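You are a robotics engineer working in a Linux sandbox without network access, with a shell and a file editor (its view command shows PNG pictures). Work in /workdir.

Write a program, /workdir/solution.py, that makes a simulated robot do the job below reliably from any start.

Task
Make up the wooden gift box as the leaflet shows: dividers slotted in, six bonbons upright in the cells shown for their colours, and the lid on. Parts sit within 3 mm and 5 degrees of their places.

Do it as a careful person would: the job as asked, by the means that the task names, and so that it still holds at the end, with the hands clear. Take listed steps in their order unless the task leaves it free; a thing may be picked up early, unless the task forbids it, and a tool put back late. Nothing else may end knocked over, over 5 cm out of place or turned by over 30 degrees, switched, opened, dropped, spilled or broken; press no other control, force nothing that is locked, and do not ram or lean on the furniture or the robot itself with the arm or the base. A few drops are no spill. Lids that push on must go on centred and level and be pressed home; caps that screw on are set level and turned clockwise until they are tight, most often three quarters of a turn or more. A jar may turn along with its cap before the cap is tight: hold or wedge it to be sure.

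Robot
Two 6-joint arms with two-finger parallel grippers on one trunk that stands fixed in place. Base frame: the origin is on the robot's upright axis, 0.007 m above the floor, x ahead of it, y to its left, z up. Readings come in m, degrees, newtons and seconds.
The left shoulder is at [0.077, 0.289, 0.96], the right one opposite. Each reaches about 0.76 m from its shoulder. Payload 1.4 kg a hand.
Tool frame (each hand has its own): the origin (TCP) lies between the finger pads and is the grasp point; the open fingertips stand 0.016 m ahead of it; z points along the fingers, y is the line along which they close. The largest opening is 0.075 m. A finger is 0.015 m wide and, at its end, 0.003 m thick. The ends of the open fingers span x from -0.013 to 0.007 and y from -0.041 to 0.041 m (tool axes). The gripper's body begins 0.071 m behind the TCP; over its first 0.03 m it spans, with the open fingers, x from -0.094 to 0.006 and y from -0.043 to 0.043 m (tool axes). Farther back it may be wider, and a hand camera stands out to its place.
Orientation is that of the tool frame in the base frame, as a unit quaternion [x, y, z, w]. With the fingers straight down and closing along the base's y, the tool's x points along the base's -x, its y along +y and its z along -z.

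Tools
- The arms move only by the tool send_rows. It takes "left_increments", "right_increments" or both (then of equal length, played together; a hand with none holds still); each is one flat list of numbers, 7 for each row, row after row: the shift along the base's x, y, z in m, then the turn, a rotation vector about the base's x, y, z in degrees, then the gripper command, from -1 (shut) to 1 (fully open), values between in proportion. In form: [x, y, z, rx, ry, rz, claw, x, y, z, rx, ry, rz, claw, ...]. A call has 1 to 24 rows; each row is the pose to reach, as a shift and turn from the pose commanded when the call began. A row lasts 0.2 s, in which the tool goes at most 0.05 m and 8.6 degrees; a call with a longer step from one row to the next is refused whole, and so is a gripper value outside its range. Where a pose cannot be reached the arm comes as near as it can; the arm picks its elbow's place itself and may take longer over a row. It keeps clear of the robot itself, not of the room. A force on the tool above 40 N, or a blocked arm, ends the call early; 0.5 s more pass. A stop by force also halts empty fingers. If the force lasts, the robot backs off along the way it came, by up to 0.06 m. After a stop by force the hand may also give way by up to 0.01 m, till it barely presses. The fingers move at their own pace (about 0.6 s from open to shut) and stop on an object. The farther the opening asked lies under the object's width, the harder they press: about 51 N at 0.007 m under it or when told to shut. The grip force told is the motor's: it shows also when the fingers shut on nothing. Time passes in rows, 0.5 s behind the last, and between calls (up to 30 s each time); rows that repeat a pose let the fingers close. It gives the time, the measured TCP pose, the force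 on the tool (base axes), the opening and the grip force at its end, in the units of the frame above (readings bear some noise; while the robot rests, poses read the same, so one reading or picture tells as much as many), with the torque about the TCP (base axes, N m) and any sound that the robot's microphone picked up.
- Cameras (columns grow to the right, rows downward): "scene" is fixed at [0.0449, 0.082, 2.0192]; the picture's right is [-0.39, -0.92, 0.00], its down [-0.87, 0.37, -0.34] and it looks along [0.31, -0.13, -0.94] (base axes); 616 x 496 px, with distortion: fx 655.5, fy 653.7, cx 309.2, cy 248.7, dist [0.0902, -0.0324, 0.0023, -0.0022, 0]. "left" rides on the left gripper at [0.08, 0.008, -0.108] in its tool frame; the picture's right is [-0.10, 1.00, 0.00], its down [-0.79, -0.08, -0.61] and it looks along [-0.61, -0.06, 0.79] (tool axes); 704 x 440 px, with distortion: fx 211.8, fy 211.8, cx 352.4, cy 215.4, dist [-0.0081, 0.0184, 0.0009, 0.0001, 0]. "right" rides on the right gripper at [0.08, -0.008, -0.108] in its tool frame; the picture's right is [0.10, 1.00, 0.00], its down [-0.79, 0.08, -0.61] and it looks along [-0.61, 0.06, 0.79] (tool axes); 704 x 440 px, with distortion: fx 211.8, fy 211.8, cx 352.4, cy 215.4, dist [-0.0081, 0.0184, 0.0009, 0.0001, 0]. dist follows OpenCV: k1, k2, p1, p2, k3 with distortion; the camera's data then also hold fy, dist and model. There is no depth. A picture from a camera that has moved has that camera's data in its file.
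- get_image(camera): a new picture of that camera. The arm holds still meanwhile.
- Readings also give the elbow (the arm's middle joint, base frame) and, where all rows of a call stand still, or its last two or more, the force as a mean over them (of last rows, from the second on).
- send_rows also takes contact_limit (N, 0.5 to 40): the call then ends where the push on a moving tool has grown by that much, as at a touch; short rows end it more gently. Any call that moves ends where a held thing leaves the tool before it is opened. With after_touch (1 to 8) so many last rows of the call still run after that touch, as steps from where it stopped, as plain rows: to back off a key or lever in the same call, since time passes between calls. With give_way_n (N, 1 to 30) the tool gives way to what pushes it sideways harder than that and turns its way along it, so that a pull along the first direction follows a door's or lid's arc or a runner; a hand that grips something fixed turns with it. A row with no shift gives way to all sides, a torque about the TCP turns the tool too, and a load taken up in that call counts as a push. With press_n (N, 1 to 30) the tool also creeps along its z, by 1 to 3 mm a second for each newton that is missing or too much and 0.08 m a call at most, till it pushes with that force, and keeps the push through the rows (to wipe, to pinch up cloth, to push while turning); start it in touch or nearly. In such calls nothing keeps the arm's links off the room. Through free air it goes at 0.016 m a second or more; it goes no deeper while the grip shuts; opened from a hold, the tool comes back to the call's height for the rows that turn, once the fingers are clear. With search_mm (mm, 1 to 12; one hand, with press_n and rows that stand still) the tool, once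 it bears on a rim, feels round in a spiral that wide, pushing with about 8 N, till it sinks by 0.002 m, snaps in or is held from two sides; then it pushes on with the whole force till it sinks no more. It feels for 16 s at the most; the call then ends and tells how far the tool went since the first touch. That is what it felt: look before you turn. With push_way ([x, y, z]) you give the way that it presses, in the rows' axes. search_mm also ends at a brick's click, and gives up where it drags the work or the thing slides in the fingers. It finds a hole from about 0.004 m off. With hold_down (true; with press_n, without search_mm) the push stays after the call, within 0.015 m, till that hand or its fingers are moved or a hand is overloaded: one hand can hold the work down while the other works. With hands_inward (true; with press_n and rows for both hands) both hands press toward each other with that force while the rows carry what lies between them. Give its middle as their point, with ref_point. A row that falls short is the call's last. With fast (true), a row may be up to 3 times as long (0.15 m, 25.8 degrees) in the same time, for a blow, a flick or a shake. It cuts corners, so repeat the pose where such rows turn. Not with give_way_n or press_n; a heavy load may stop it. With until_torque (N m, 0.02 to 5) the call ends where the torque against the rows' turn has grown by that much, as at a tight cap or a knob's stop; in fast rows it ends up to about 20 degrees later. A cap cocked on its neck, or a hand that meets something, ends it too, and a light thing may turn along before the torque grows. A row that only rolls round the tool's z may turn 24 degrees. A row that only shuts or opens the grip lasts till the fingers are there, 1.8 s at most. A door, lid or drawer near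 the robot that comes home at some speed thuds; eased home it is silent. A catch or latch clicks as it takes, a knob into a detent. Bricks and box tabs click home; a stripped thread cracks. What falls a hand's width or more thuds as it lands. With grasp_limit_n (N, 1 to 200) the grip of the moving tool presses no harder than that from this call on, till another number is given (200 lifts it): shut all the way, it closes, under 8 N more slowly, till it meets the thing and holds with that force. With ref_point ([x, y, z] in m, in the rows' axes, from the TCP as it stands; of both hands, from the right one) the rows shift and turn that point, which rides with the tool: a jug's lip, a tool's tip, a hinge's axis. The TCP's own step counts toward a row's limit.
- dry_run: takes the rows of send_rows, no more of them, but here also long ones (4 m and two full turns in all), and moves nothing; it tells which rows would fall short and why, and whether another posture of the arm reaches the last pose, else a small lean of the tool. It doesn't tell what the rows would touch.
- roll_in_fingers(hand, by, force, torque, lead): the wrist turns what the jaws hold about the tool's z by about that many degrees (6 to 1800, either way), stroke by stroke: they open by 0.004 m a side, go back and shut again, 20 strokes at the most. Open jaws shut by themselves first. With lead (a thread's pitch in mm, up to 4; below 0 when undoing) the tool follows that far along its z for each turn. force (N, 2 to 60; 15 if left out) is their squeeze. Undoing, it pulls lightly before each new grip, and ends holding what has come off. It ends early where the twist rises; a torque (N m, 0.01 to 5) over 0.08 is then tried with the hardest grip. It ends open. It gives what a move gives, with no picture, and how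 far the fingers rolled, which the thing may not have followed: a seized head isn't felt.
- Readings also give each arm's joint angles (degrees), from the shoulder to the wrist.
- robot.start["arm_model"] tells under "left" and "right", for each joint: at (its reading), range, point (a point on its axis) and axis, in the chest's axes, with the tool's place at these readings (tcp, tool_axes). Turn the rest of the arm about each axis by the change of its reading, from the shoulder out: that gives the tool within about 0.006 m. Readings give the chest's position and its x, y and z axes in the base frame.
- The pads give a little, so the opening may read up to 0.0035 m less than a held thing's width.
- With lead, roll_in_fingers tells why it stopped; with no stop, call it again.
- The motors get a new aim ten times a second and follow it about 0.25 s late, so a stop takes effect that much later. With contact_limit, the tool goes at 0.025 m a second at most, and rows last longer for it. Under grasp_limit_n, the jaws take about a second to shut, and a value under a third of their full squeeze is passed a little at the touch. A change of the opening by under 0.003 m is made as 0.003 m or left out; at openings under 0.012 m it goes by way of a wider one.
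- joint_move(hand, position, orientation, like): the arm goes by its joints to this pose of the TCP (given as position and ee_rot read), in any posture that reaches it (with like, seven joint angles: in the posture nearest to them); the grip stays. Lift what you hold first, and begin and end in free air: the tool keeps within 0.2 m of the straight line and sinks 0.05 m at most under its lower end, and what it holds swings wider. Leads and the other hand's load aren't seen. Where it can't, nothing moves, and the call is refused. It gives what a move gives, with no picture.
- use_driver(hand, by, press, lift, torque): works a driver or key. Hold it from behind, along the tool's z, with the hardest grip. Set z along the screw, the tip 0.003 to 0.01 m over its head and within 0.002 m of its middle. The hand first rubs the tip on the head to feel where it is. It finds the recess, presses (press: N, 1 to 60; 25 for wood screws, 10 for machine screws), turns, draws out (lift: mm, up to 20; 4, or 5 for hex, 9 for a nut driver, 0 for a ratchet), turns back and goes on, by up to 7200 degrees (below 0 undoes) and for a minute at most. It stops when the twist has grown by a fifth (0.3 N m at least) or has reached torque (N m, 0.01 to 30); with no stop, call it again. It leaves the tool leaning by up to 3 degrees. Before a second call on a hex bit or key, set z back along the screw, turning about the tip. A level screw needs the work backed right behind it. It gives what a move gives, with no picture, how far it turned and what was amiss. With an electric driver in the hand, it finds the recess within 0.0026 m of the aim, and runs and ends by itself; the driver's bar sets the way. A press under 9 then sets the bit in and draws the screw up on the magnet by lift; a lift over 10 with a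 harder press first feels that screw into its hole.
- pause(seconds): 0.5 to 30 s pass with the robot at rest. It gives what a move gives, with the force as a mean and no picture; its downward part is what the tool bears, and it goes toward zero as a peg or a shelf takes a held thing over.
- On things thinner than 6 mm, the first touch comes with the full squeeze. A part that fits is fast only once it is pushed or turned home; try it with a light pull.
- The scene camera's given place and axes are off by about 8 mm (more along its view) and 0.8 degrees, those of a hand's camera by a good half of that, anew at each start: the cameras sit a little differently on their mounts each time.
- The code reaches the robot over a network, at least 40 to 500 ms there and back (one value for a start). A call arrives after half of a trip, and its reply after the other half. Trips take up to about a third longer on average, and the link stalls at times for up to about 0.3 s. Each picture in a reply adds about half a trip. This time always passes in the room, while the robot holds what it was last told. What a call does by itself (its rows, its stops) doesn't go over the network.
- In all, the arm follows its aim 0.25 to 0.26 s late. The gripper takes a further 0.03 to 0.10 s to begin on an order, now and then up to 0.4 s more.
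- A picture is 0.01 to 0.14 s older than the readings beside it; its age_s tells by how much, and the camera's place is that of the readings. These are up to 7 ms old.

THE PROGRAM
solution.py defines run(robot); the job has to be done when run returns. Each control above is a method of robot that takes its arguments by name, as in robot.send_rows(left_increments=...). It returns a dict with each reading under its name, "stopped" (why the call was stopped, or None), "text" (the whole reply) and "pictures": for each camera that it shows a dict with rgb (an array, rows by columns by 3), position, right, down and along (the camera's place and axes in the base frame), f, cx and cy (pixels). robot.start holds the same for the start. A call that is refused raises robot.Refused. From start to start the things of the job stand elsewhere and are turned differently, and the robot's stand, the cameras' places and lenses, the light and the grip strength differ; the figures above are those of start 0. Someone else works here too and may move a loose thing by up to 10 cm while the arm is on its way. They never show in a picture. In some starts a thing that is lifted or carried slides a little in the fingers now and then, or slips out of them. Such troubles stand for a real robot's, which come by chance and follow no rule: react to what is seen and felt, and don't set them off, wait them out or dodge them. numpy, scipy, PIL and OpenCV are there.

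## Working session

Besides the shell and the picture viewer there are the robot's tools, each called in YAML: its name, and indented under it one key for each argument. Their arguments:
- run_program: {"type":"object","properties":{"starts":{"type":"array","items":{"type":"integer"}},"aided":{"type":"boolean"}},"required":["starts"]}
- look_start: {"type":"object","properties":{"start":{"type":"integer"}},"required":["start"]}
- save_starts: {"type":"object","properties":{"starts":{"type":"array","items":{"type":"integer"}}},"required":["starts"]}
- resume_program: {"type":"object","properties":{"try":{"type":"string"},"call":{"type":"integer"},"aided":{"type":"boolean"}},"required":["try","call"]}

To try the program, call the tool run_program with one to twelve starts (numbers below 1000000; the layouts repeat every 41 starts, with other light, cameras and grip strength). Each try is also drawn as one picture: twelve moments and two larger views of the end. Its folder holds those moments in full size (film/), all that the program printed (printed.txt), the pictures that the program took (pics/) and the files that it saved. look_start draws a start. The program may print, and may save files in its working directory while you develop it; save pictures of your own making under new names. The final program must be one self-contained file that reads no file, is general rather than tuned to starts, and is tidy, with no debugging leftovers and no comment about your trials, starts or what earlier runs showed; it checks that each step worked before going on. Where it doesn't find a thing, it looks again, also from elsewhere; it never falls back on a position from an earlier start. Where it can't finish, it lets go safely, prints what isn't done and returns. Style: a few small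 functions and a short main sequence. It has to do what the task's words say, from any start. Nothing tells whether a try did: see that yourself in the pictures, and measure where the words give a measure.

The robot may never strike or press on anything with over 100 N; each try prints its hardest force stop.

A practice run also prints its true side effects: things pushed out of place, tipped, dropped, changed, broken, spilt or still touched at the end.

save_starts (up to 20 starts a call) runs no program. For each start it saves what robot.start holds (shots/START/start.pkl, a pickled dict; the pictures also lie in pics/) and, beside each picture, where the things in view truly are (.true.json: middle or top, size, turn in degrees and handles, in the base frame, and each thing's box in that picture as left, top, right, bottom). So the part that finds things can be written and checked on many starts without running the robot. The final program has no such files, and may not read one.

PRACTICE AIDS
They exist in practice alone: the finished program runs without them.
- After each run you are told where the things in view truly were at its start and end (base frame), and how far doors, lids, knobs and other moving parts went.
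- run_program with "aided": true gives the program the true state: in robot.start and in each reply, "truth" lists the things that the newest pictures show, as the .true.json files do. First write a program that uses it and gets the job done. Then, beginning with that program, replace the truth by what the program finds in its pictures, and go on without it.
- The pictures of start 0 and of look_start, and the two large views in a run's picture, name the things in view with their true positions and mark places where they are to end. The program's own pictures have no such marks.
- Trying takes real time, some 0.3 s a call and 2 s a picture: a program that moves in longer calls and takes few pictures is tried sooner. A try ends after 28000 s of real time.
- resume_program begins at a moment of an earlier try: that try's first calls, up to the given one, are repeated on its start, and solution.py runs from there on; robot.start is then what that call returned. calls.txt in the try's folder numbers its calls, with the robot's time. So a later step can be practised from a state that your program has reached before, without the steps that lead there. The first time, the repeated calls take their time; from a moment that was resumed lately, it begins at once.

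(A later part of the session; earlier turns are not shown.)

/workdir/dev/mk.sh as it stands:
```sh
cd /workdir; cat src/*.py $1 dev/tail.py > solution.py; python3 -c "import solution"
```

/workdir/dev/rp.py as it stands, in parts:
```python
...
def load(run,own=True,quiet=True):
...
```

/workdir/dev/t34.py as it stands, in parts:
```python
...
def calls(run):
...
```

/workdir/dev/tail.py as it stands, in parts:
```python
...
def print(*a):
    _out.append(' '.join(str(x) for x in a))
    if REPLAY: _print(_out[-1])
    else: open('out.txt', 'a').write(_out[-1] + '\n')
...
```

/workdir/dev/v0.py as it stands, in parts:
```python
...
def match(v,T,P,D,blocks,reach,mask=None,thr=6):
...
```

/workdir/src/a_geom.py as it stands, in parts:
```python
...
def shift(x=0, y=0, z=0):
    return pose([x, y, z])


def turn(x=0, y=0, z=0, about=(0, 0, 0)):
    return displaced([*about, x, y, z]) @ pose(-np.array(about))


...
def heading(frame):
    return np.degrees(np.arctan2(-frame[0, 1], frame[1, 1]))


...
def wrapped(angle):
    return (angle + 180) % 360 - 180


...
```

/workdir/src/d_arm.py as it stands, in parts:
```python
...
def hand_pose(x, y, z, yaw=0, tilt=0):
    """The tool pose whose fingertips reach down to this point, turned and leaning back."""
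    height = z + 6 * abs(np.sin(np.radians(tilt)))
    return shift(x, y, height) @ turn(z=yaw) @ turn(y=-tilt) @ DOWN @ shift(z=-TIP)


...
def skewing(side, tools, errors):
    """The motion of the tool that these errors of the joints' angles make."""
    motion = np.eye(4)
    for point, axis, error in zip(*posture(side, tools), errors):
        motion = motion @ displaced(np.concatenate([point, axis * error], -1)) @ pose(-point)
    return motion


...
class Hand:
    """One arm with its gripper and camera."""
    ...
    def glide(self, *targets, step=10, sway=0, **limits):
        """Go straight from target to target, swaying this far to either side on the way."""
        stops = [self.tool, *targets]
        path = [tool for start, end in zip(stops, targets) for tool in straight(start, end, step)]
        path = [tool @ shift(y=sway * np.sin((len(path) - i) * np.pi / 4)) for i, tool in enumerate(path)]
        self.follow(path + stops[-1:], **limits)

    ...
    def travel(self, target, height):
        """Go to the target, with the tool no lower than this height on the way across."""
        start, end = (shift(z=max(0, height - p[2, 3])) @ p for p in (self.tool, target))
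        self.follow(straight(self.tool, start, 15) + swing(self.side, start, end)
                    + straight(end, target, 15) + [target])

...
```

```bash
cd /workdir && cat runs/016*/out.txt; sh dev/mk.sh
```

```text
 moved [-0.8  1.6  0.4]
 still1 -0.7,1.8,0.2 -0.7,1.8,0.2 -0.7,1.8,0.2 -0.7,1.8,0.2 -0.7,1.8,0.2 -0.7,1.8,0.2 -0.7,1.8,0.2 -0.7,1.8,0.2 -0.7,1.8,0.2 -0.7,1.8,0.2
 moved [-0.7  1.2  2.2]
 still3 -0.7,1.2,2.2 -0.7,1.2,2.2 -0.7,1.2,2.2 -0.7,1.2,2.2 -0.7,1.2,2.2 -0.7,1.2,2.2 -0.7,1.2,2.2 -0.7,1.2,2.2
 moved [-0.3  1.3  0.9]
 still10 -0.4,1.3,0.9 -0.4,1.3,0.9 -0.4,1.3,0.9 -0.4,1.3,0.9 -0.4,1.3,0.9
 moved [-0.7  1.5  0. ]
 still24 -0.7,1.5,0.0 -0.7,1.5,0.0 -0.7,1.5,0.0
 y+1x1 -1.5,1.8,-1.3 -1.4,1.0,-1.5 -1.0,1.8,-2.1 -1.0,0.8,-2.1 -1.1,1.1,-2.3 -1.2,1.5,-2.1
 y-1x1 -1.5,2.1,-2.2 -1.8,1.8,-2.0 -2.0,2.5,-1.9 -1.5,2.1,-0.9 -0.4,2.2,-0.1 1.3,1.2,1.3
 y+1x3 0.9,0.6,0.9 1.2,-0.1,0.9 -0.7,1.6,-1.9 -0.7,0.6,-1.9 -1.2,1.2,-2.4 -1.2,1.2,-2.2
 y-1x3 -1.5,1.8,-2.2 0.2,1.5,-0.4 0.3,1.5,0.1 1.3,1.0,1.2 1.8,1.0,1.3 1.8,1.0,1.4
 y+1x8 1.8,-0.0,1.4 0.3,1.2,-1.0 0.4,1.0,-1.2 0.1,0.9,-1.9 -1.0,1.1,-2.1 -0.9,1.5,-2.3
 y-1x8 -1.1,2.1,-2.4 -1.7,1.8,-1.9 1.0,0.8,1.4 0.6,1.3,1.2 0.7,0.9,1.2 0.9,0.9,1.6
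 y3x1 -1.2,1.7,-2.4 0.7,1.2,1.1 -0.5,0.3,-0.5 0.5,1.3,0.3 -0.7,1.5,-2.1 1.0,0.4,1.0
 y3x2 0.0,1.4,-2.0 0.8,1.0,0.4 0.4,0.3,-1.1 0.5,0.9,0.7 -0.6,0.7,-1.9 0.7,0.7,0.7
 y3x3 -0.1,0.7,-1.6 0.3,0.8,0.2 -0.5,1.2,-2.3 0.7,1.0,0.6 -0.3,0.7,-2.0 0.2,1.6,-0.3
 y3x8 -1.3,2.0,-2.6 0.4,0.9,0.3 0.7,0.3,-0.5 1.3,1.5,0.6 -0.1,1.1,-1.3 1.2,0.8,0.2
 y3x16 -0.9,1.3,-2.6 0.8,0.3,0.3 -0.5,0.9,-2.7 1.0,0.6,1.0 -1.1,0.9,-2.2 0.1,1.5,-0.2
 ramp 0.1,1.0,-2.0 -0.5,1.3,0.3 1.1,-0.0,-0.9 -0.6,1.3,-0.3 1.7,-0.2,0.0 -0.1,1.5,0.2
 ramp+hold 1.3,0.2,-0.8 0.0,1.4,0.6 1.3,0.4,-2.0 -0.1,1.3,-0.5 0.6,0.7,-2.5 -0.9,1.0,0.5
 z1 0.0,1.2,1.3 -0.5,1.4,1.0 -0.3,0.7,0.4 -0.1,1.1,0.3 -0.3,1.2,0.1 0.0,0.5,1.2 -0.3,1.5,0.4 -0.4,1.0,1.2 -0.1,1.1,1.1 -0.5,1.1,0.6
 cl -0.4,0.6,-0.6 0.3,0.5,1.1 -0.9,0.8,-1.7 0.2,0.8,0.7 -0.9,0.5,-1.4 0.3,0.6,1.1
END calls 128 pics 0 t 270.6 cpu 0
```

```bash
cd /workdir && cat > dev/t36.py <<'E'
import sys;sys.path.insert(0,'dev')
from t34 import *
for run,name in [('016_start25','left'),('015_start20','left'),('015_start20','right'),('015_start25','right'),('015_start7','left')]:
    c=calls(run)[name];side=1 if name=='left' else -1
    c=[d for d in c if d['ep']==c[len(c)//2]['ep'] and not d['bad']]
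    E=np.array([wrapped(d['q']-d['path'][-1]) for d in c])
    def H(w):
        h=np.zeros(6);p=c[0]['path'][0];out=[]
        for d in c:
            for q in d['path']: h=np.clip(h+(q-p)/w,-1,1);p=q
            out.append(h)
        return np.array(out)
    still=np.array([i==0 or abs(d['path']-c[i-1]['path'][-1]).max()<1e-6 for i,d in enumerate(c)])
    ws=(0.02,0.1,0.4,1.5);Hs=[H(w) for w in ws];Q=np.radians(np.cumsum([d['q'][1:4] for d in c],1));res=np.zeros_like(E)
    print(run,name,len(c))
    for j in range(6):
        X=np.c_[np.array([h[:,j] for h in Hs]).T,np.ones(len(c)),np.cos(Q)];k=~still
        b=least_squares(lambda b:(X[k]@b-E[k,j])/0.1,np.zeros(X.shape[1]),loss='soft_l1').x;res[:,j]=E[:,j]-X@b
        print('  j',j+1,b[:4],'sd %.2f -> %.2f'%(1.48*np.median(abs(E[k,j]-np.median(E[k,j]))),1.48*np.median(abs(res[k,j]))))
    for A in (E-np.median(E,0),res):
        D=np.array([(skewing(side,d['R'],e)@d['R']-d['R'])[:3,3] for d,e in zip(c,A)])[~still];print('  cart',1.48*np.median(abs(D),0))
E
python3 dev/t36.py
```

```text
016_start25 left 128
  j 1 [-0.   -0.01  0.52 -2.2 ] sd 0.06 -> 0.04
  j 2 [ 0.19 -0.34 -0.09  0.42] sd 0.24 -> 0.09
  j 3 [-6.12  6.04 -0.21  0.11] sd 0.29 -> 0.16
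  j 4 [-0.09  0.01 -0.23  0.12] sd 0.29 -> 0.11
  j 5 [-0.03 -0.4   2.44 -3.4 ] sd 0.06 -> 0.04
  j 6 [-0.01  0.02 -1.01  2.53] sd 0.19 -> 0.05
  cart [1.03 0.52 1.71]
  cart [0.57 0.4  0.47]
015_start20 left 156
  j 1 [-0.02 -0.01 -0.04  0.01] sd 0.12 -> 0.09
  j 2 [ 0.   -0.11 -0.11  0.01] sd 0.27 -> 0.19
  j 3 [-0.19  0.25 -0.18 -0.03] sd 0.35 -> 0.30
  j 4 [ 0.04 -0.02 -0.25 -0.09] sd 0.43 -> 0.27
  j 5 [-0.06 -0.03 -0.18  0.06] sd 0.24 -> 0.14
  j 6 [-0.01 -0.06 -0.21 -0.01] sd 0.26 -> 0.13
  cart [1.46 0.99 1.84]
  cart [0.96 0.79 0.91]
015_start20 right 111
  j 1 [ 0.01 -0.04  0.02 -0.06] sd 0.12 -> 0.10
  j 2 [ 0.01 -0.21  0.06 -0.01] sd 0.24 -> 0.15
  j 3 [-0.06 -0.12  0.16 -0.22] sd 0.35 -> 0.26
  j 4 [-0.22 -0.04  0.02 -0.1 ] sd 0.41 -> 0.28
  j 5 [-0.06 -0.08  0.03 -0.12] sd 0.22 -> 0.11
  j 6 [-0.08 -0.   -0.36  0.19] sd 0.32 -> 0.10
  cart [0.92 0.75 1.45]
  cart [0.91 0.66 0.82]
015_start25 right 165
  j 1 [-0.05  0.02  0.   -0.02] sd 0.10 -> 0.08
  j 2 [ 0.04 -0.11 -0.16  0.05] sd 0.19 -> 0.16
  j 3 [ 0.24 -0.46  0.19 -0.01] sd 0.32 -> 0.30
  j 4 [-0.16  0.15 -0.31  0.08] sd 0.55 -> 0.29
  j 5 [ 0.1  -0.13 -0.22  0.06] sd 0.18 -> 0.14
  j 6 [ 0.06 -0.08 -0.25 -0.03] sd 0.33 -> 0.17
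  cart [1.07 0.81 1.76]
  cart [0.71 0.66 0.87]
015_start7 left 126
  j 1 [-0.   -0.02 -0.06  0.03] sd 0.08 -> 0.07
  j 2 [-0.07 -0.24  0.09 -0.01] sd 0.29 -> 0.15
  j 3 [-0.04 -0.09  0.08 -0.03] sd 0.25 -> 0.26
  j 4 [-0.1  -0.01 -0.18 -0.01] sd 0.40 -> 0.26
  j 5 [-0.01 -0.08 -0.17  0.01] sd 0.25 -> 0.12
  j 6 [-0.02 -0.05 -0.26  0.06] sd 0.26 -> 0.12
  cart [0.86 0.7  2.21]
  cart [0.92 0.53 0.9 ]
```

```bash
cd /workdir && cat > dev/x5.py <<'E'
def run(robot):
    h = Hand(robot, "left", 1); h.allow_for_lag = lambda s: None
    Hand(robot, "right", -1).travel(hand_pose(300, -420, 930), 900)
    rng = np.random.default_rng(0)
    for P in (hand_pose(475, 0, 840, -60, 20), hand_pose(330, 60, 840, 20, 20), hand_pose(560, 60, 840, 30, 25)):
        h.travel(P, 900)
        for tag, pre, step in (('direct', None, 10), ('l5', (0, 0, 5), 10), ('l5s', (0, 0, 5), 1.5), ('l10', (0, 0, 10), 3), ('diag', (2, 2, 6), 3)):
            A, B = [], []
            for i in range(7):
                T = shift(*rng.normal(0, 1, 3)) @ P @ turn(*rng.normal(0, 0.3, 3))
                if pre: h.glide(shift(*pre) @ T, T, step=step)
                else: h.glide(T)
                err = lambda T: np.r_[(h.reading - T)[:3, 3], heading(h.reading @ inv(T))]
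                A.append(err(T))
                if i > 4: T = shift(z=-12) @ T; h.glide(T, step=1.5); B.append(err(T) - A[-1])
            print(' %6s' % tag, np.mean(A, 0), 'sd', ' '.join('%.2f' % x for x in np.std(A, 0)), 'down', *B)
E
sh dev/mk.sh dev/x5.py
```

```text
(no output)
```

run_program:
  starts: [7]
  aided: true

```text
start 7: the program ran to its end; ended at 429 s after 148 calls; force stops 0; side effects: none; picture: runs/017_start7/film.png
truly, at the start (base frame, m): wooden gift box middle [0.538, 0.07, 0.761], turned -147.0 degrees; long divider middle [0.348, 0.242, 0.762], turned 28.0 degrees; short divider middle [0.367, 0.206, 0.762], turned 28.0 degrees; short divider middle [0.386, 0.171, 0.762], turned 28.0 degrees; brown bonbon middle [0.328, -0.072, 0.758], turned 83.0 degrees; purple bonbon middle [0.386, -0.079, 0.758], turned 83.0 degrees; green bonbon middle [0.379, -0.136, 0.758], turned 83.0 degrees; orange bonbon middle [0.444, -0.086, 0.758], turned 83.0 degrees; pink bonbon middle [0.436, -0.144, 0.758], turned 83.0 degrees; white bonbon middle [0.494, -0.151, 0.758], turned 83.0 degrees; gift box lid middle [0.575, 0.323, 0.755], turned 81.0 degrees; yellow bonbon middle [0.321, -0.129, 0.758], turned 83.0 degrees; slat rack middle [0.367, 0.206, 0.75], turned -62.0 degrees; bonbon dish middle [0.411, -0.111, 0.745], turned -97.0 degrees; blue bonbon middle [0.501, -0.094, 0.758], turned 83.0 degrees
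truly, at the end (base frame, m): wooden gift box middle [0.538, 0.07, 0.761], turned -147.0 degrees; long divider middle [0.348, 0.242, 0.762], turned 28.0 degrees; short divider middle [0.367, 0.206, 0.762], turned 28.0 degrees; short divider middle [0.386, 0.171, 0.762], turned 28.0 degrees; brown bonbon middle [0.328, -0.072, 0.758], turned 83.0 degrees; purple bonbon middle [0.386, -0.079, 0.758], turned 83.0 degrees; green bonbon middle [0.379, -0.136, 0.758], turned 83.0 degrees; orange bonbon middle [0.444, -0.086, 0.758], turned 83.0 degrees; pink bonbon middle [0.436, -0.144, 0.758], turned 83.0 degrees; white bonbon middle [0.494, -0.151, 0.758], turned 83.0 degrees; gift box lid middle [0.575, 0.323, 0.755], turned 81.0 degrees; blue bonbon middle [0.501, -0.094, 0.758], turned 83.0 degrees; gift box leaflet middle [0.777, 0.011, 0.874], turned -107.0 degrees; bonbon dish middle [0.411, -0.111, 0.745], turned -97.0 degrees; slat rack middle [0.367, 0.206, 0.75], turned -62.0 degrees; yellow bonbon middle [0.321, -0.129, 0.758], turned 83.0 degrees
END calls 148 pics 0 t 428.5 cpu 1
```

```bash
cd /workdir && cat runs/017*/out.txt; sh dev/mk.sh
```

```text
 direct [ 0.3  0.9 -0.7  0.2] sd 0.57 0.36 1.23 0.17 down [-1.1 -0.5  1.9 -0.1] [-2.1  0.5  2.8 -0. ]
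     l5 [-0.2  0.6  0.8  0. ] sd 0.41 0.50 0.81 0.21 down [-0.1 -0.2  1.1 -0.1] [ 0.2  0.7 -0.1  0.1]
    l5s [-0.6  0.8  0.4 -0. ] sd 0.41 0.50 1.50 0.18 down [-0.6  0.4 -1.  -0. ] [-0.2  0.2 -0.1  0. ]
    l10 [-0.3  0.7  1.9  0. ] sd 0.16 0.42 0.39 0.17 down [-0.2  0.7 -0.4  0.1] [ 0.5 -0.2 -1.4  0. ]
   diag [-0.1  1.2  0.4 -0.1] sd 0.67 0.31 1.08 0.13 down [-0.1  0.1  2.  -0.1] [ 0.1 -0.2 -0.1 -0.1]
 direct [-0.2  0.3 -0.3  0. ] sd 0.84 0.72 0.73 0.20 down [-0.6  1.   0.7 -0.2] [-0.4  0.2  2.   0. ]
     l5 [ 0.2  0.4  1.2 -0.1] sd 0.51 0.41 0.20 0.19 down [ 0.3 -0.4  0.5  0.3] [-0.4 -0.2 -0.6 -0.1]
    l5s [ 0.1  0.5  1.5 -0. ] sd 0.11 0.22 0.32 0.12 down [ 0.1 -0.8  0.4  0. ] [ 0.   0.3 -1.3  0.1]
    l10 [0.1 0.3 1.4 0.1] sd 0.50 0.13 0.24 0.19 down [-0.6  0.  -0.6  0. ] [-0.4 -0.1  0.1  0. ]
   diag [ 0.3  0.8  1.2 -0. ] sd 0.30 0.31 0.22 0.09 down [ 0.5 -0.4  0.8 -0. ] [-0.2  0.8 -0.4  0. ]
   #100 TEXT ["left hand out of reach, approached as far as the arm can: row 4 (row 4: the arm can't take that pose from this posture; short by 0.013 m and 1.0 degrees)", "left joints allow a turn about the tool's z of: [0.0, 0.0]"]
 direct [-0.5  0.9  1.2 -0.3] sd 0.75 0.69 1.37 0.14 down [ 0.   1.2 -1.   0.1] [-1.8  0.8 -0.8 -0.1]
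     l5 [-1.5  1.6 -0.7 -0.2] sd 1.61 0.77 2.07 0.16 down [ 4.  -1.9  4.8  0. ] [-0.3  0.   1.5 -0. ]
    l5s [-2.4  2.  -1.4 -0.1] sd 1.02 0.69 1.64 0.10 down [ 1.2 -0.6  1.8 -0. ] [ 0.1  0.2 -0.5  0. ]
   #130 TEXT ["left hand out of reach, approached as far as the arm can: row 11 (row 11: the arm can't take that pose from this posture; short by 0.003 m and 0.0 degrees)", "left joints allow a turn about the tool's z of: [0.0, -60.0]"]
   #132 TEXT ["left hand out of reach, approached as far as the arm can: row 8 (row 8: the arm can't take that pose from this posture; short by 0.003 m and 0.0 degrees)", "left joints allow a turn about the tool's z of: [0.0, 0.0]"]
   #134 TEXT ["left hand out of reach, approached as far as the arm can: row 7 (row 7: the arm can't take that pose from this posture; short by 0.003 m and 0.0 degrees)", "left joints allow a turn about the tool's z of: [0.0, -60.0]"]
   #135 TEXT ["left hand out of reach, approached as far as the arm can: row 4 (row 4: the arm can't take that pose from this posture; short by 0.004 m and 0.0 degrees)", "left joints allow a turn about the tool's z of: [0.0, 0.0]"]
    l10 [-2.4  1.7  2.9 -0.1] sd 0.86 0.81 5.91 0.24 down [ -1.4  -1.4 -13.3   0.4] [ 0.1 -0.3  0.  -0. ]
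   #147 TEXT ["left hand out of reach, approached as far as the arm can: row 10 (row 10: the arm can't take that pose from this posture; short by 0.004 m and 0.0 degrees)", "left joints allow a turn about the tool's z of: [0.0, -60.0]"]
   diag [-2.4  1.3 -3.3 -0.1] sd 0.59 0.90 1.27 0.13 down [ 0.3 -0.3  1.4  0. ] [ 1.4 -3.7  4.2  0.1]
END calls 148 pics 0 t 428.5 cpu 1
```

```bash
cd /workdir && cat > dev/s <<'E'
#!/bin/sh
/workdir/dev/o $1 | awk -v a=$2 -v b=$3 '{ if (match($0,/#[0-9]+/)) n=substr($0,RSTART+1,RLENGTH-1)+0; if (n>=a && n<=b) print }' | grep -v TEXT | cut -c1-125
E
cat > dev/w.py <<'E'
import pickle,glob,sys
s,log=pickle.load(open(glob.glob(f'/workdir/runs/*{sys.argv[1]}/log.pkl')[0],'rb'))
for i in range(int(sys.argv[2]),min(len(log),int(sys.argv[3]))+1):
    name,kw,o=log[i-1]
    for n in('left','right'):
        if n+'_increments' in kw: print(i,len(kw[n+'_increments'])//7,'claw %.1f'%((kw[n+'_increments'][-1]+1)*37.5),kw.get('grasp_limit_n',''),'w %.1f'%(o[n+'_gripper_width']*1e3),'g',o[n+'_grip_force'],'F',o[n+'_wrist_force'],'z %.1f'%(o[n+'_position'][2]*1e3))
E
chmod +x dev/s; dev/s 015_start0 203 232; python3 dev/w.py 015_start0 208 230; dev/s 015_start7 226 281;  python3 dev/w.py 015_start7 250 281; RAW=1 V='(2,(202,40,502,260),3)' python3 dev/rp.py 015_start0 223 227 230; cp tmp/a.png tmp/b.png;  V='(2,(202,40,502,260),3)' python3 dev/rp.py 015_start7 252 258 264 266 275 277
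```

```text
 #203 box [-36.9 31.4 86.5 0.2 0.5 -105.0] q 0.97 F [0 0 -1] z 1.5
 SEAT #203 pink bonbon 1.0 [-0.1 1.0 0.0] T[-1.7 0.4 0.5] 0 0.89
 PICK #203 orange bonbon right at [510.4 -221.3 743.2] tilt 20 yaw -6 to yaw 62
 #206 orange bonbon [-4.8 6.6 26.9 0.3 -0.1 0.1] q 1.00 F [-1 0 1] z 5.6
 #209 orange bonbon [-1.1 -0.4 2.6 0.1 0.0 -0.5] q 0.97 F [-1 0 1] z 4.2
 #211 orange bonbon [-0.7 -0.5 -0.0 -0.0 0.2 -0.9] q 0.97 F [-1 -1 1] z 4.3
 #216 [-2.7 -4.1 50.1 -0.4 -0.2 -1.0] T[-1.9 -4.4 49.5] 1 q 0.98 0.74 slid [-0.3 0.6 0.2] F1 w26.8
 #218 [-0.3 2.2 22.4 3.7 0.3 -0.0] T[-0.1 1.0 21.5] 4 q 0.97 0.79 slid [-0.3 0.6 0.2] F1 w26.8
 #220 [-0.5 0.5 20.7 4.0 0.1 -0.3] T[-0.1 -1.2 20.5] 4 q 0.96 0.68 slid [-0.3 0.6 0.2] F0 w26.8
 #222 [-0.3 0.4 7.4 4.0 0.1 -0.3] T[-0.1 -1.2 6.5] 4 q 0.93 0.74 slid [-0.3 0.6 0.2] F0 w26.8
 #224 [-0.2 0.3 5.6 4.0 0.0 -0.3] T[-0.1 -1.2 4.5] 4 q 0.95 0.79 slid [-0.3 0.6 0.2] F1 w26.8
 #230 box [44.3 -23.0 86.7 0.4 -0.2 -89.8] q 0.99 F [0 -1 -1] z 2.2
 SEAT #230 orange bonbon inf [-0.0 0.0 0.] T[-0.3 -0.9 81.5] 4 0.37
 PLACE [399.4 -64.1 739.2 0.2 -0.6 151.4] -> None
<run_path>.Impossible: no hand can take the orange bonbon to its place
END calls 252 pics 94 t 409.1 cpu 14
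208 6 claw 44.4  w 44.0 g 0.1 F [-1.4, -0.5, 0.7] z 766.4
210 3 claw 44.4  w 44.0 g 0.1 F [-1.3, -1.0, 1.4] z 763.9
212 3 claw 25.7 5 w 26.8 g 5.6 F [-1.2, 0.0, 3.4] z 763.3
213 7 claw 25.7  w 26.8 g 5.9 F [-0.2, 0.9, -1.9] z 776.3
214 13 claw 25.7  w 26.8 g 5.5 F [2.9, 1.1, -1.1] z 810.3
215 12 claw 25.7  w 26.8 g 4.8 F [-1.3, -1.9, 1.2] z 815.4
217 7 claw 25.7  w 26.8 g 5.9 F [-1.9, -1.1, 0.6] z 786.7
219 3 claw 25.7  w 26.8 g 5.4 F [1.4, 0.7, -0.4] z 785.6
221 5 claw 25.7  w 26.8 g 5.3 F [-1.5, -0.5, 0.2] z 771.6
223 3 claw 25.7  w 26.8 g 5.0 F [-0.8, -0.1, 0.8] z 769.7
225 6 claw 25.7  w 26.8 g 5.9 F [-1.0, -1.3, 2.9] z 765.3
226 3 claw 29.3 5 w 28.2 g 0.7 F [-0.1, 0.2, -0.2] z 764.9
227 10 claw 29.3  w 28.2 g 1.6 F [0.2, -0.3, -2.0] z 805.6
229 8 claw 29.3  w 28.2 g 1.6 F [0.0, -0.9, -1.0] z 847.7
 #226 box [36.3 31.1 88.0 0.4 -0.2 -74.8] q 0.97 F [2 0 0] z 2.0
 SEAT #226 green bonbon 0.9 [0.9 -0.0 0.0] T[0.2 -0.5 0.5] 0 1.00
 PICK #226 brown bonbon left at [328.5 -71.6 734.4] tilt 20 yaw 1 to yaw -56
 #229 brown bonbon [-3.5 0.4 23.3 -0.1 0.1 -0.1] q 0.72 F [-1 1 1] z 1.8
 #232 brown bonbon [0.7 -1.3 -3.1 -0.1 0.0 -0.1] q 0.88 F [-1 1 0] z 5.6
 #234 brown bonbon [-1.1 -0.9 -1.7 -0.1 -0.0 -0.2] q 0.88 F [1 -2 -1] z 5.0
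 #236 brown bonbon [0.5 -0.9 -1.2 -0.3 -0.0 -0.3] q 0.78 F [1 -2 -2] z 5.7
 #240 [0.5 1.4 51.0 0.0 -0.2 0.3] T[0.5 1.5 51.5] 0 q 0.97 0.74 slid [-0.7 -0.1 -0.1] F-1 w27.5
 #242 [-0.3 1.0 24.4 -0.1 -0.1 0.3] T[-0.0 0.7 25.5] 0 q 0.98 0.00 slid [-0.7 -0.1 -0.1] F1 w27.5
 #244 [-1.2 0.7 6.6 -0.2 0.0 0.3] T[-1.4 0.4 7.5] 0 q 0.96 0.00 slid [-0.7 -0.1 -0.1] F1 w27.5
 #246 [-1.1 0.7 5.2 -0.2 0.1 0.3] T[-0.8 1.2 6.5] 0 q 0.95 0.00 slid [-0.7 -0.1 -0.1] F0 w27.5
 #248 [-1.0 0.7 4.9 -0.2 0.1 0.3] T[-0.8 1.2 5.5] 0 q 0.97 0.00 slid [-0.7 -0.1 -0.1] F1 w27.5
 #250 [2.8 1.5 5.5 -0.1 -0.2 0.2] T[2.8 1.2 6.5] 0 q 0.98 0.00 slid [-0.7 -0.1 -0.1] F0 w27.5
 #252 [-0.6 -0.8 2.7 -0.5 0.3 0.1] T[0.3 -0.7 3.5] 0 q 0.96 0.00 slid [-0.7 -0.1 -0.1] F0 w27.5
 #258 box [-2.5 22.9 87.3 0.2 0.1 -90.0] q 0.99 F [1 0 -2] z 2.0
 SEAT #258 brown bonbon 3.0 [-0.5 -3.0 -0.0] T[-1.7 -1.8 0.5] 0 0.66
 PICK #258 brown bonbon left at [476.1 63.1 741.8] tilt 20 yaw 34 to yaw -56
 #262 brown bonbon [-0.3 -1.6 37.7 -0.5 0.7 -0.0] q 0.00 F [2 0 0] z 6.4
 #265 brown bonbon [0.1 -2.3 4.1 -0.8 -0.1 0.0] q 0.00 F [0 1 1] z 5.8
 #267 brown bonbon [0.2 -2.9 1.4 -0.9 -0.2 0.2] q 0.00 F [0 -1 6] z 5.8
 #269 brown bonbon [0.3 -3.1 1.2 -1.3 -0.4 0.2] q 0.00 F [2 -1 6] z 5.8
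 #271 brown bonbon [0.3 -3.2 1.1 -1.5 -0.4 0.2] q 0.00 F [0 0 4] z 5.4
 #273 brown bonbon [0.4 -3.4 0.9 -1.7 -0.6 0.3] q 0.00 F [0 -1 9] z 5.1
 #275 brown bonbon [0.5 -3.3 1.0 -1.7 -0.7 0.4] q 0.00 F [1 -2 10] z 5.5
 #277 brown bonbon [0.4 -3.3 0.9 -1.6 -0.5 0.5] q 0.00 F [-2 -2 7] z 5.3
Trying again: the hand does not come into line with the brown bonbon
 BACK #277
 PICK #278 brown bonbon left at [474.1 68.8 740.2] tilt 20 yaw 34 to yaw -56
Trying again: the brown bonbon is not where it was
 BACK #281
<run_path>.Impossible: the box is nowhere to be seen
END calls 303 pics 121 t 469.6 cpu 20
251 3 claw 25.7  w 27.5 g 4.4 F [1.2, -0.4, -0.1] z 776.6
253 4 claw 25.7  w 27.5 g 4.2 F [0.0, -0.5, -0.1] z 775.0
254 3 claw 30.0 5 w 30.5 g 0.0 F [-1.6, 1.6, 0.1] z 774.9
255 10 claw 30.0  w 30.5 g 0.1 F [0.6, 0.6, -1.3] z 817.4
257 8 claw 30.0  w 30.5 g 0.0 F [0.8, 0.5, -2.0] z 856.3
259 3 claw 31.4 200 w 30.5 g 0.0 F [-0.3, -0.7, -0.8] z 856.3
260 14 claw 31.4  w 30.5 g 0.1 F [-0.7, 0.5, 0.0] z 836.1
261 13 claw 31.4  w 30.5 g 0.0 F [1.6, -0.5, 0.5] z 812.2
263 3 claw 31.4  w 30.5 g 0.0 F [-1.1, 1.5, 0.6] z 812.2
264 8 claw 31.4  w 30.4 g 0.1 F [-0.4, 0.9, 1.1] z 777.9
266 3 claw 31.4  w 30.1 g 0.0 F [0.2, -0.6, 5.7] z 775.2
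268 3 claw 31.4  w 29.9 g 0.1 F [1.5, -1.3, 6.0] z 774.9
270 3 claw 31.4  w 29.7 g 0.0 F [-0.3, 0.5, 3.9] z 774.4
272 3 claw 31.4  w 30.0 g 0.2 F [0.3, -0.9, 8.6] z 774.0
274 3 claw 31.4  w 30.1 g 0.0 F [1.4, -1.7, 9.5] z 774.4
276 3 claw 31.4  w 30.1 g 0.1 F [-2.2, -1.6, 6.9] z 774.1
278 15 claw 31.4  w 31.0 g 0.1 F [2.6, -1.0, -1.0] z 812.2
279 3 claw 31.4 200 w 31.0 g 0.0 F [1.6, -0.9, -2.2] z 812.2
280 7 claw 31.4  w 31.0 g 0.0 F [-0.7, -0.1, 0.0] z 805.7
```

View /workdir/tmp/a.png

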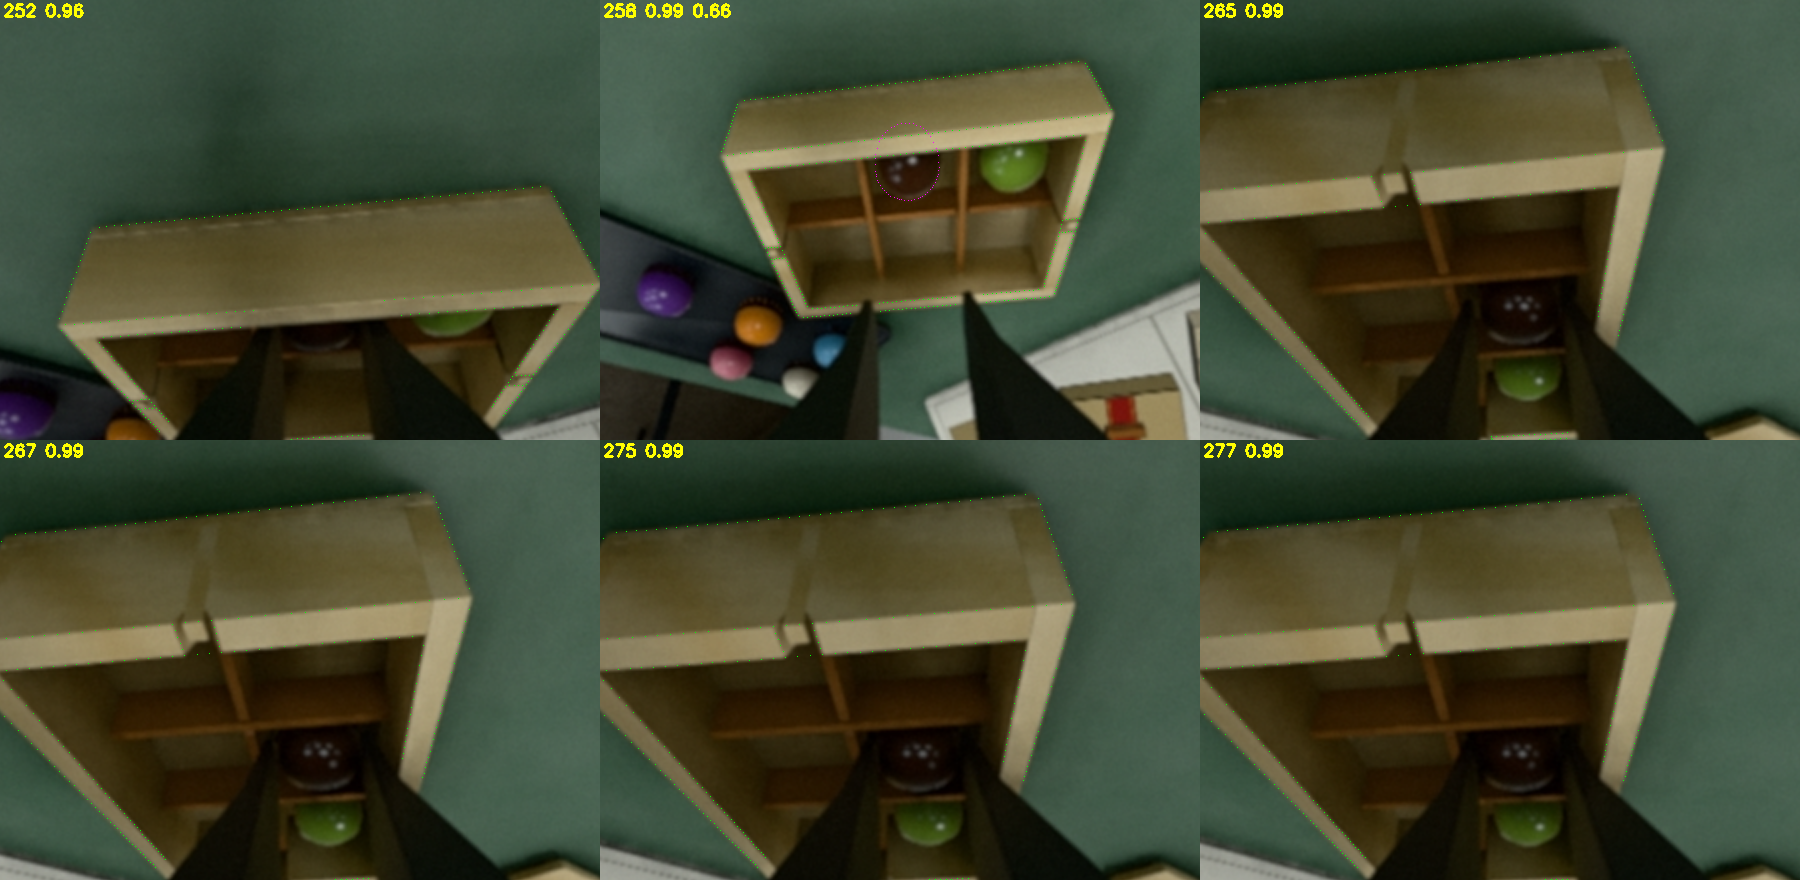

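```bash
cd /workdir && python3 - <<'E'
import pickle,glob
for f in sorted(glob.glob('runs/01[45]*/log.pkl')):
    s,log=pickle.load(open(f,'rb'));out=[];L=[l for l in log if l[0]=='send_rows']
    for a,(name,kw,o),c in zip(L,L[1:],L[2:]):
        for n in('left','right'):
            if n+'_increments' in kw and kw.get('grasp_limit_n',200)<10:
                cl=(kw[n+'_increments'][-1]+1)*37.5
                if cl>28: out.append('%s%.1f>%.1f=%.1f/%.1f'%(n[0],a[2][n+'_gripper_width']*1e3,cl,o[n+'_gripper_width']*1e3,c[2][n+'_gripper_width']*1e3))
    if out: print(f[5:16],*out)
E
dev/s 015_start25 363 430 | cut -c1-100;  V='(2,(202,60,502,260),3)' python3 dev/rp.py 015_start25 336 371 377 417 420 427
```

```text
014_start0/ r27.1>29.6=30.1/30.1 r26.8>29.3=29.8/29.8 r27.3>29.8=30.2/30.2 r27.3>29.8=30.2/30.2 r26.9>29.4=29.9/29.9 r27.1>29.6=30.1/30.1
014_start25 r27.0>29.5=30.0/30.0 r27.2>29.7=30.2/30.2 r27.3>29.8=30.3/30.3 r27.4>29.9=30.4/30.4
014_start5/ r26.8>29.3=29.7/29.7
015_start0/ r26.7>29.2=29.7/29.7 r27.5>30.0=30.5/30.5 r26.9>29.4=30.0/30.0 r26.8>29.3=28.2/28.2
015_start20 r27.2>29.7=30.3/30.3 r26.9>29.4=29.9/29.9 r27.5>30.0=30.3/30.3 r27.2>29.7=30.3/30.3 r26.9>29.4=29.9/29.9 r26.5>29.0=29.6/29.6
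015_start25 r27.3>29.8=30.3/30.3 r27.3>29.8=30.3/30.3 l26.9>29.4=29.9/29.9 l27.6>30.1=30.6/30.6 r27.3>29.8=30.3/30.3 r27.0>29.5=30.0/30.0 r26.7>29.2=29.6/29.6 r27.0>29.5=30.0/30.0
015_start5/ r27.3>29.8=30.1/30.1 r26.8>29.3=29.9/29.9 r27.9>30.4=30.8/30.8 r26.6>29.1=29.7/29.7 r27.5>30.0=30.6/30.6 r26.8>29.3=29.9/29.9
015_start7/ l26.8>29.3=29.7/29.8 l27.5>30.0=30.5/30.5
 #363 box [41.0 -22.9 88.3 -0.2 -0.3 89.1] q 0.98 F [0 0 -1] z 1.5
 SEAT #363 orange bonbon 1.6 [1.3 0.9 -0.0] T[0.4 1.6 -0.5] 0 0.92
 PICK #363 white bonbon right at [577.7 -219.0 746.0] tilt 20 yaw -3 to yaw 31
 #366 white bonbon [-1.9 2.6 24.2 -0.4 0.1 -0.6] q 0.98 F [-2 0 1] z 4.2
 #369 white bonbon [-0.8 -1.0 3.8 -0.3 -0.1 -1.3] q 1.00 F [-1 0 1] z 2.8
 #371 white bonbon [-1.3 -1.3 -0.6 -0.4 0.2 -0.6] q 0.97 F [-3 -1 1] z 2.9
 #373 white bonbon [3.4 -0.4 -1.0 -0.5 -0.2 -1.0] q 0.95 F [-3 -1 0] z 3.1
 #375 white bonbon [-4.3 -1.6 -3.7 -0.5 0.6 -0.6] q 0.95 F [4 0 -1] z 3.3
 #377 white bonbon [4.0 0.8 2.8 -0.2 -0.5 -0.5] q 0.97 F [-2 -1 0] z 3.6
 #379 white bonbon [-3.6 -0.4 -1.9 -0.5 0.5 -0.1] q 0.95 F [3 1 -1] z 3.0
 #381 white bonbon [4.4 1.3 3.2 -0.4 -0.6 -0.6] q 1.00 F [-4 -1 1] z 3.4
Trying again: the hand does not come into line with the white bonbon
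 BACK #381
 PICK #382 white bonbon right at [580.0 -220.2 747.3] tilt 20 yaw -3 to yaw 31
 #385 white bonbon [-1.2 0.7 24.8 -0.3 0.2 -0.5] q 0.98 F [1 1 0] z 4.2
 #388 white bonbon [-3.5 -0.2 -0.7 -0.3 0.2 -0.5] q 1.00 F [2 0 -1] z 3.2
 #390 white bonbon [2.6 0.6 2.7 -0.2 -0.4 -1.0] q 1.00 F [-3 0 1] z 2.9
 #392 white bonbon [-2.6 -1.5 -2.0 -0.4 0.4 -0.9] q 0.92 F [3 0 0] z 3.2
 #394 white bonbon [1.3 -0.7 1.0 -0.4 -0.1 -0.8] q 0.97 F [1 1 0] z 3.2
 #398 [1.4 -3.7 51.6 -0.1 -0.5 -1.3] T[0.6 -2.9 50.5] 1 q 0.99 0.71 slid [-1.3 -1.1 0.1] F0 w26.7
 #400 [-0.0 -0.6 24.8 -0.3 -0.0 -1.2] T[-0.0 -0.1 24.5] 0 q 0.97 0.81 slid [-1.3 -1.1 0.1] F1 w26.7
 #402 [-1.7 -0.9 6.2 -0.3 0.3 -1.0] T[-1.4 -0.4 5.5] 0 q 0.94 0.00 slid [-1.3 -1.1 0.1] F0 w26.7
 #404 [1.4 0.3 5.1 -0.4 0.2 -0.9] T[1.4 0.2 4.5] 0 q 0.94 0.00 slid [-1.3 -1.1 0.1] F0 w26.7
 #406 [-1.5 -0.3 2.5 -0.4 0.4 -0.8] T[-1.7 1.0 1.5] 1 q 0.94 0.00 slid [-1.3 -1.1 0.1] F0 w26.7
 #408 [-0.3 -0.1 3.5 -0.4 0.3 -0.8] T[-0.9 0.4 2.5] 0 q 0.94 0.00 slid [-1.3 -1.1 0.1] F-1 w26.7
 #414 box [0.7 -23.0 87.0 -0.6 -0.4 88.6] q 1.00 F [0 0 -1] z 1.7
 SEAT #414 white bonbon 1.4 [1.3 0.4 0.0] T[0.5 0.7 -0.5] 0 1.00
 PICK #414 purple bonbon right at [470.0 -146.9 745.2] tilt 20 yaw -6 to yaw 32
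 #417 purple bonbon [-2.8 3.3 23.4 -0.3 0.4 -0.6] q 1.00 F [0 -1 0] z 3.6
 #420 purple bonbon [-4.9 0.6 6.8 -0.4 -0.4 -0.5] q 0.93 F [0 1 1] z -1.5
Trying again: the hand does not come into line with the purple bonbon
 BACK #420
 PICK #421 purple bonbon right at [476.2 -149.9 742.3] tilt 20 yaw -6 to yaw 32
 #424 purple bonbon [5.0 0.4 22.3 -0.4 0.3 -1.0] q 1.00 F [0 0 1] z 3.4
 #427 purple bonbon [-5.6 -1.4 6.1 -0.3 -0.1 -0.8] q 0.90 F [-2 0 2] z -1.9
Trying again: the hand does not come into line with the purple bonbon
 BACK #427
 PICK #428 purple bonbon right at [476.5 -148.1 742.0] tilt 20 yaw -6 to yaw 32
```

View /workdir/tmp/a.png

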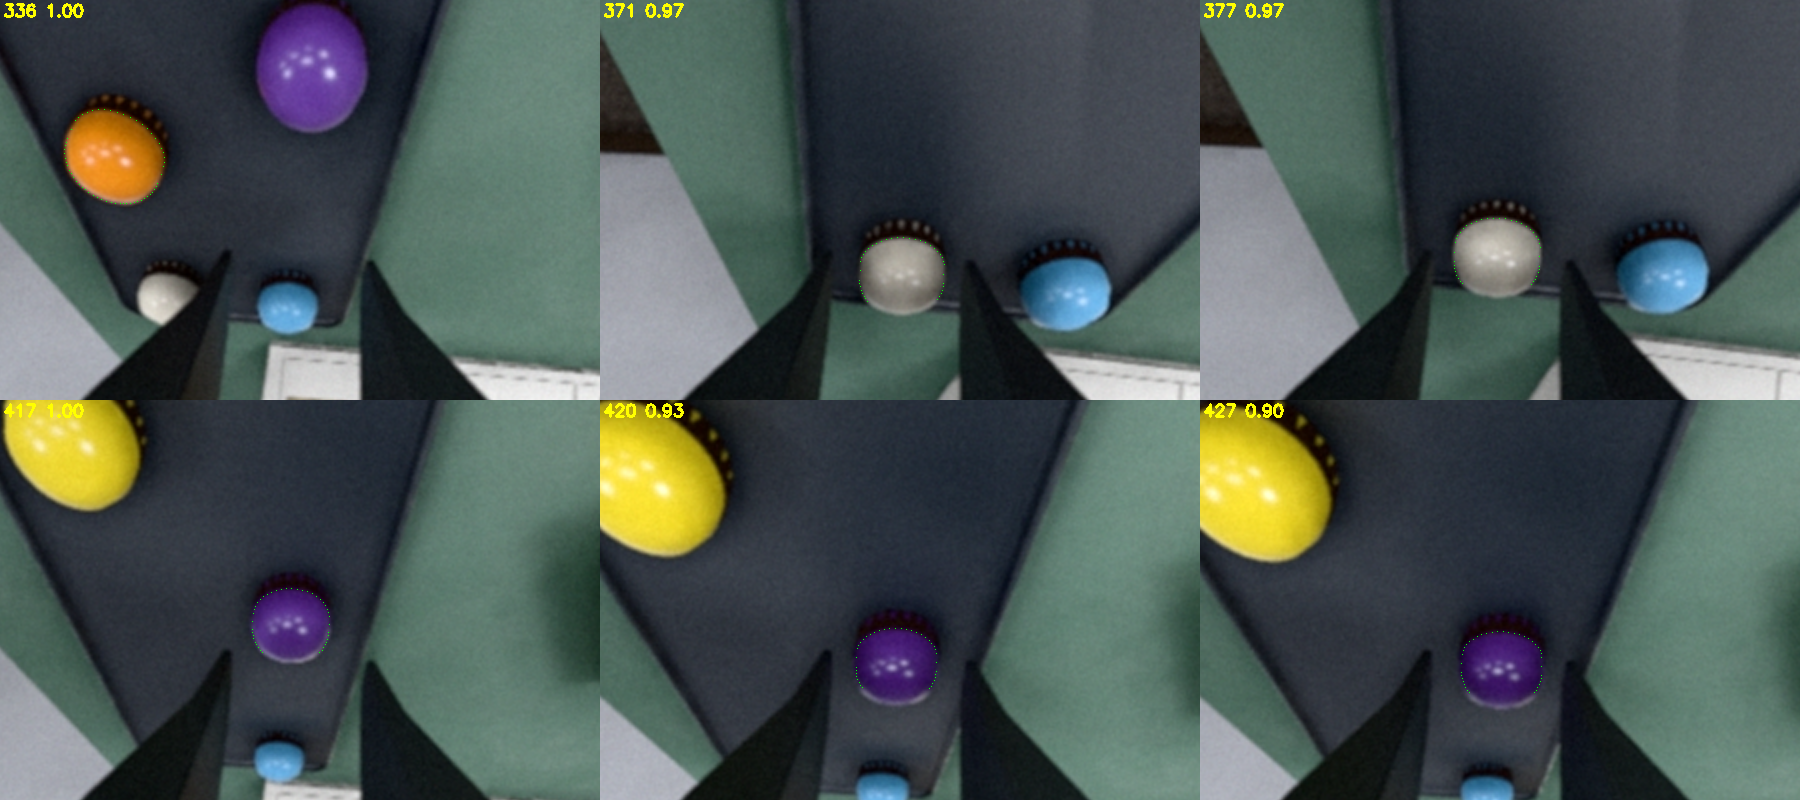

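```bash
cd /workdir && cat dev/t29.py dev/t33.py; grep -n "def data" -A14 dev/u.py; (python3 dev/t29.py 015_start0 015_start5 015_start7 & python3 dev/t29.py 015_start20 015_start25; wait); ls -la tmp/*.pkl
```

```text
"""collect (picture, camera, cast, tool, opening, box pose, held, truth) for runs"""
import rp,sys,pickle,numpy as np
for run in sys.argv[1:]:
    G,r=rp.load(run);D={};H=G['Hand'];look=H.look;B=G['Bench'];find=B.find
    def l(h):
        v=look(h);n=v.picture['n'];D[n]=dict(file=r.idx[n],pic={k:x for k,x in v.picture.items() if k!='rgb'},cam=v.camera,cast=v.cast,tool=h.tool,opening=h.opening,hand=h.name,held=h.held and h.held.name,grasp=h.grasp,spot=h.hold and h.hold.spot,truth=r.log[n-1][2].get('truth'),found={},before={});return v
    def f(b,v,t):
        D[v.picture['n']]['before'][t.name]=t.pose;D[v.picture['n']]['table']=b.table
        D[v.picture['n']]['in']={p.name:p.offset for p in b.parts if p.home is b.box}
        ok=find(b,v,t)
        if ok: D[v.picture['n']]['found'][t.name]=t.pose
        return ok
    H.look=l;B.find=f;rp.play(G,r,1e9,());pickle.dump(D,open(f'/workdir/tmp/{run}.pkl','wb'))
from t31 import *
import t31
t31.dome=lambda c:Dome(c)
E=ev(picks);print(E[:,0],E[:,1],E[:,2].round(2).tolist(),E.mean(0),E.std(0))
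d=data('014_start0')[287];v=vw(d);T=d['tool']@d['grasp'];v=v.without(T,LID.hulls(0));g=levelled(d['before']['box'])
f,q=best_match(v,BOX,[g],RESTING);print(offsets_of(inv(g)@f),q)
22:def data(run): return pickle.load(open(f'/workdir/tmp/{run}.pkl','rb'))
23-def vw(d): return View({**d['pic'],'rgb':cv2.imread(d['file'])[...,::-1].copy()},d['cam'],d['cast']).without(d['tool'],gripper_hulls(d['opening']))
-rw-r--r-- 1 agent agent    403404 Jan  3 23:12 tmp/014_start0.pkl
-rw-r--r-- 1 agent agent    225801 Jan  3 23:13 tmp/014_start20.pkl
-rw-r--r-- 1 agent agent    481815 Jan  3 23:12 tmp/014_start25.pkl
-rw-r--r-- 1 agent agent    228802 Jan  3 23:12 tmp/014_start5.pkl
-rw-r--r-- 1 agent agent    328335 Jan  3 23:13 tmp/014_start7.pkl
-rw-r--r-- 1 agent agent    318316 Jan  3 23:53 tmp/015_start0.pkl
-rw-r--r-- 1 agent agent    547405 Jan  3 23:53 tmp/015_start20.pkl
-rw-r--r-- 1 agent agent    806648 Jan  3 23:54 tmp/015_start25.pkl
-rw-r--r-- 1 agent agent    612494 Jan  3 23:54 tmp/015_start5.pkl
-rw-r--r-- 1 agent agent    416348 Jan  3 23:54 tmp/015_start7.pkl
-rw-r--r-- 1 agent agent 116175372 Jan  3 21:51 tmp/boxobs.pkl
-rw-r--r-- 1 agent agent       406 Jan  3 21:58 tmp/fq.pkl
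```

```bash
cd /workdir && cat dev/t31.py; sed -n 1,21p dev/u.py
```

```text
from u import *
def tc(t): return np.array(t['centre'])*1e3
def rel(d,name):
    b=[t for t in d['truth'] if t['name']=='wooden gift box'];p=[t for t in d['truth'] if t['name']==name]
    if not(b and p and 'box' in d['found']): return None
    B=pose(tc(b[0]))@turn(z=b[0]['yaw'])@shift(z=-20);B=B@turn(z=180*round(heading(inv(B)@d['found']['box'])/180))
    return moved(d['found']['box']@inv(B),[tc(p[0])])[0]
def dome(c,r,zc,b,top=1):
    s=Dome(c);prof=[(r*np.cos(a),zc+b*np.sin(a)) for a in np.linspace(0,1.5,12)]+[(r+.25,8.5)]+[(12.5,.5)]*(c=='brown')
    s.points=np.vstack([circle(a,h,48) for a,h in prof]);return s
RUNS=sys.argv[1:] or ('014_start0','014_start5','014_start25','014_start7')
picks=[];held=[];seated=[]
for run in RUNS:
    D=data(run);N=sorted(D)
    for i,n in enumerate(N[:-3]):
        d=D[n];k=D[N[i+1]]['held']
        if not d['held'] and k and 'bonbon' in k and k in d['found']:
            P=[moved(inv(D[m]['tool']),[rel(D[m],k)])[0] for m in N[i+1:i+4] if D[m]['held']==k and rel(D[m],k) is not None]
            if not P: continue
            P=np.mean(P,0)
            picks.append((run[9:]+k[:3],vw(d),k.split()[0],pose(moved(d['tool'],[P])[0]-[0,0,13])))
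            e=D[N[i+1]];held.append((run[9:]+k[:3],vw(e),k.split()[0],pose(moved(e['tool'],[P])[0]-[0,0,13])))
def ev(L,*a):
    E=[]
    for name,v,c,T in L:
        e=v.eye(T);T=T@turn(z=np.degrees(np.arctan2(-e[1],-e[0])));f,q=fit(v,dome(c,*a),T@shift(1,0,1),(20,20,20,.01,.01,.01));o=offsets_of(inv(T)@f);E.append((o[0],o[2],q))
    return np.array(E)
if __name__=='__main__':
  print([p[0] for p in picks])
  for L in (picks,held):
    for a in ((14.15,14.8,9.95),(14.4,14.8,10.3),(14.3,15,10.5)):
        E=ev(L,*a);print(a,'x',E[:,0],'mean',E.mean(0).round(2).tolist(),'sd',E.std(0).round(2).tolist())
import sys,glob,pickle,json,os,time
exec(''.join(open(f).read() for f in sorted(glob.glob('/workdir/src/*.py'))))
np.set_printoptions(precision=1,suppress=True,linewidth=200)
def tpose(t): return shift(t['centre'][0]*1e3,t['centre'][1]*1e3,t['foot_top_z'][0]*1e3)@turn(z=t['yaw'])
def draw(v,items,k=2,crop=None,text=''):
    im=cv2.resize(v.picture['rgb'],None,fx=k,fy=k,interpolation=cv2.INTER_CUBIC);al=[]
    for shape,T,col in items:
        if T is None: continue
        try: uv=v.project(shape,T)[1]
        except Trouble: uv=v.pixels(T,shape.outline(v.eye(T))[0])
        al.append(uv)
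        for u in uv: cv2.circle(im,tuple(int(round(a)) for a in (u+.5)*k-.5),int(k>=2),col,-1)
    if crop:
        c=((al[0].min(0)+al[0].max(0))/2*k).astype(int) if al else np.array([352,150])*k;w,h=crop
        x0=int(np.clip(c[0]-w//2,0,im.shape[1]-w));y0=int(np.clip(c[1]-h//2,0,im.shape[0]-h));im=im[y0:y0+h,x0:x0+w]
    im=np.ascontiguousarray(im);cv2.putText(im,str(text),(3,16),0,.55,(255,255,0),2)
    return im
def sheet(ims,n,name='/workdir/tmp/a.png'):
    ims=list(ims)
    while len(ims)%n: ims.append(ims[0]*0)
    cv2.imwrite(name,np.vstack([np.hstack(ims[r:r+n]) for r in range(0,len(ims),n)])[:,:,::-1])
```

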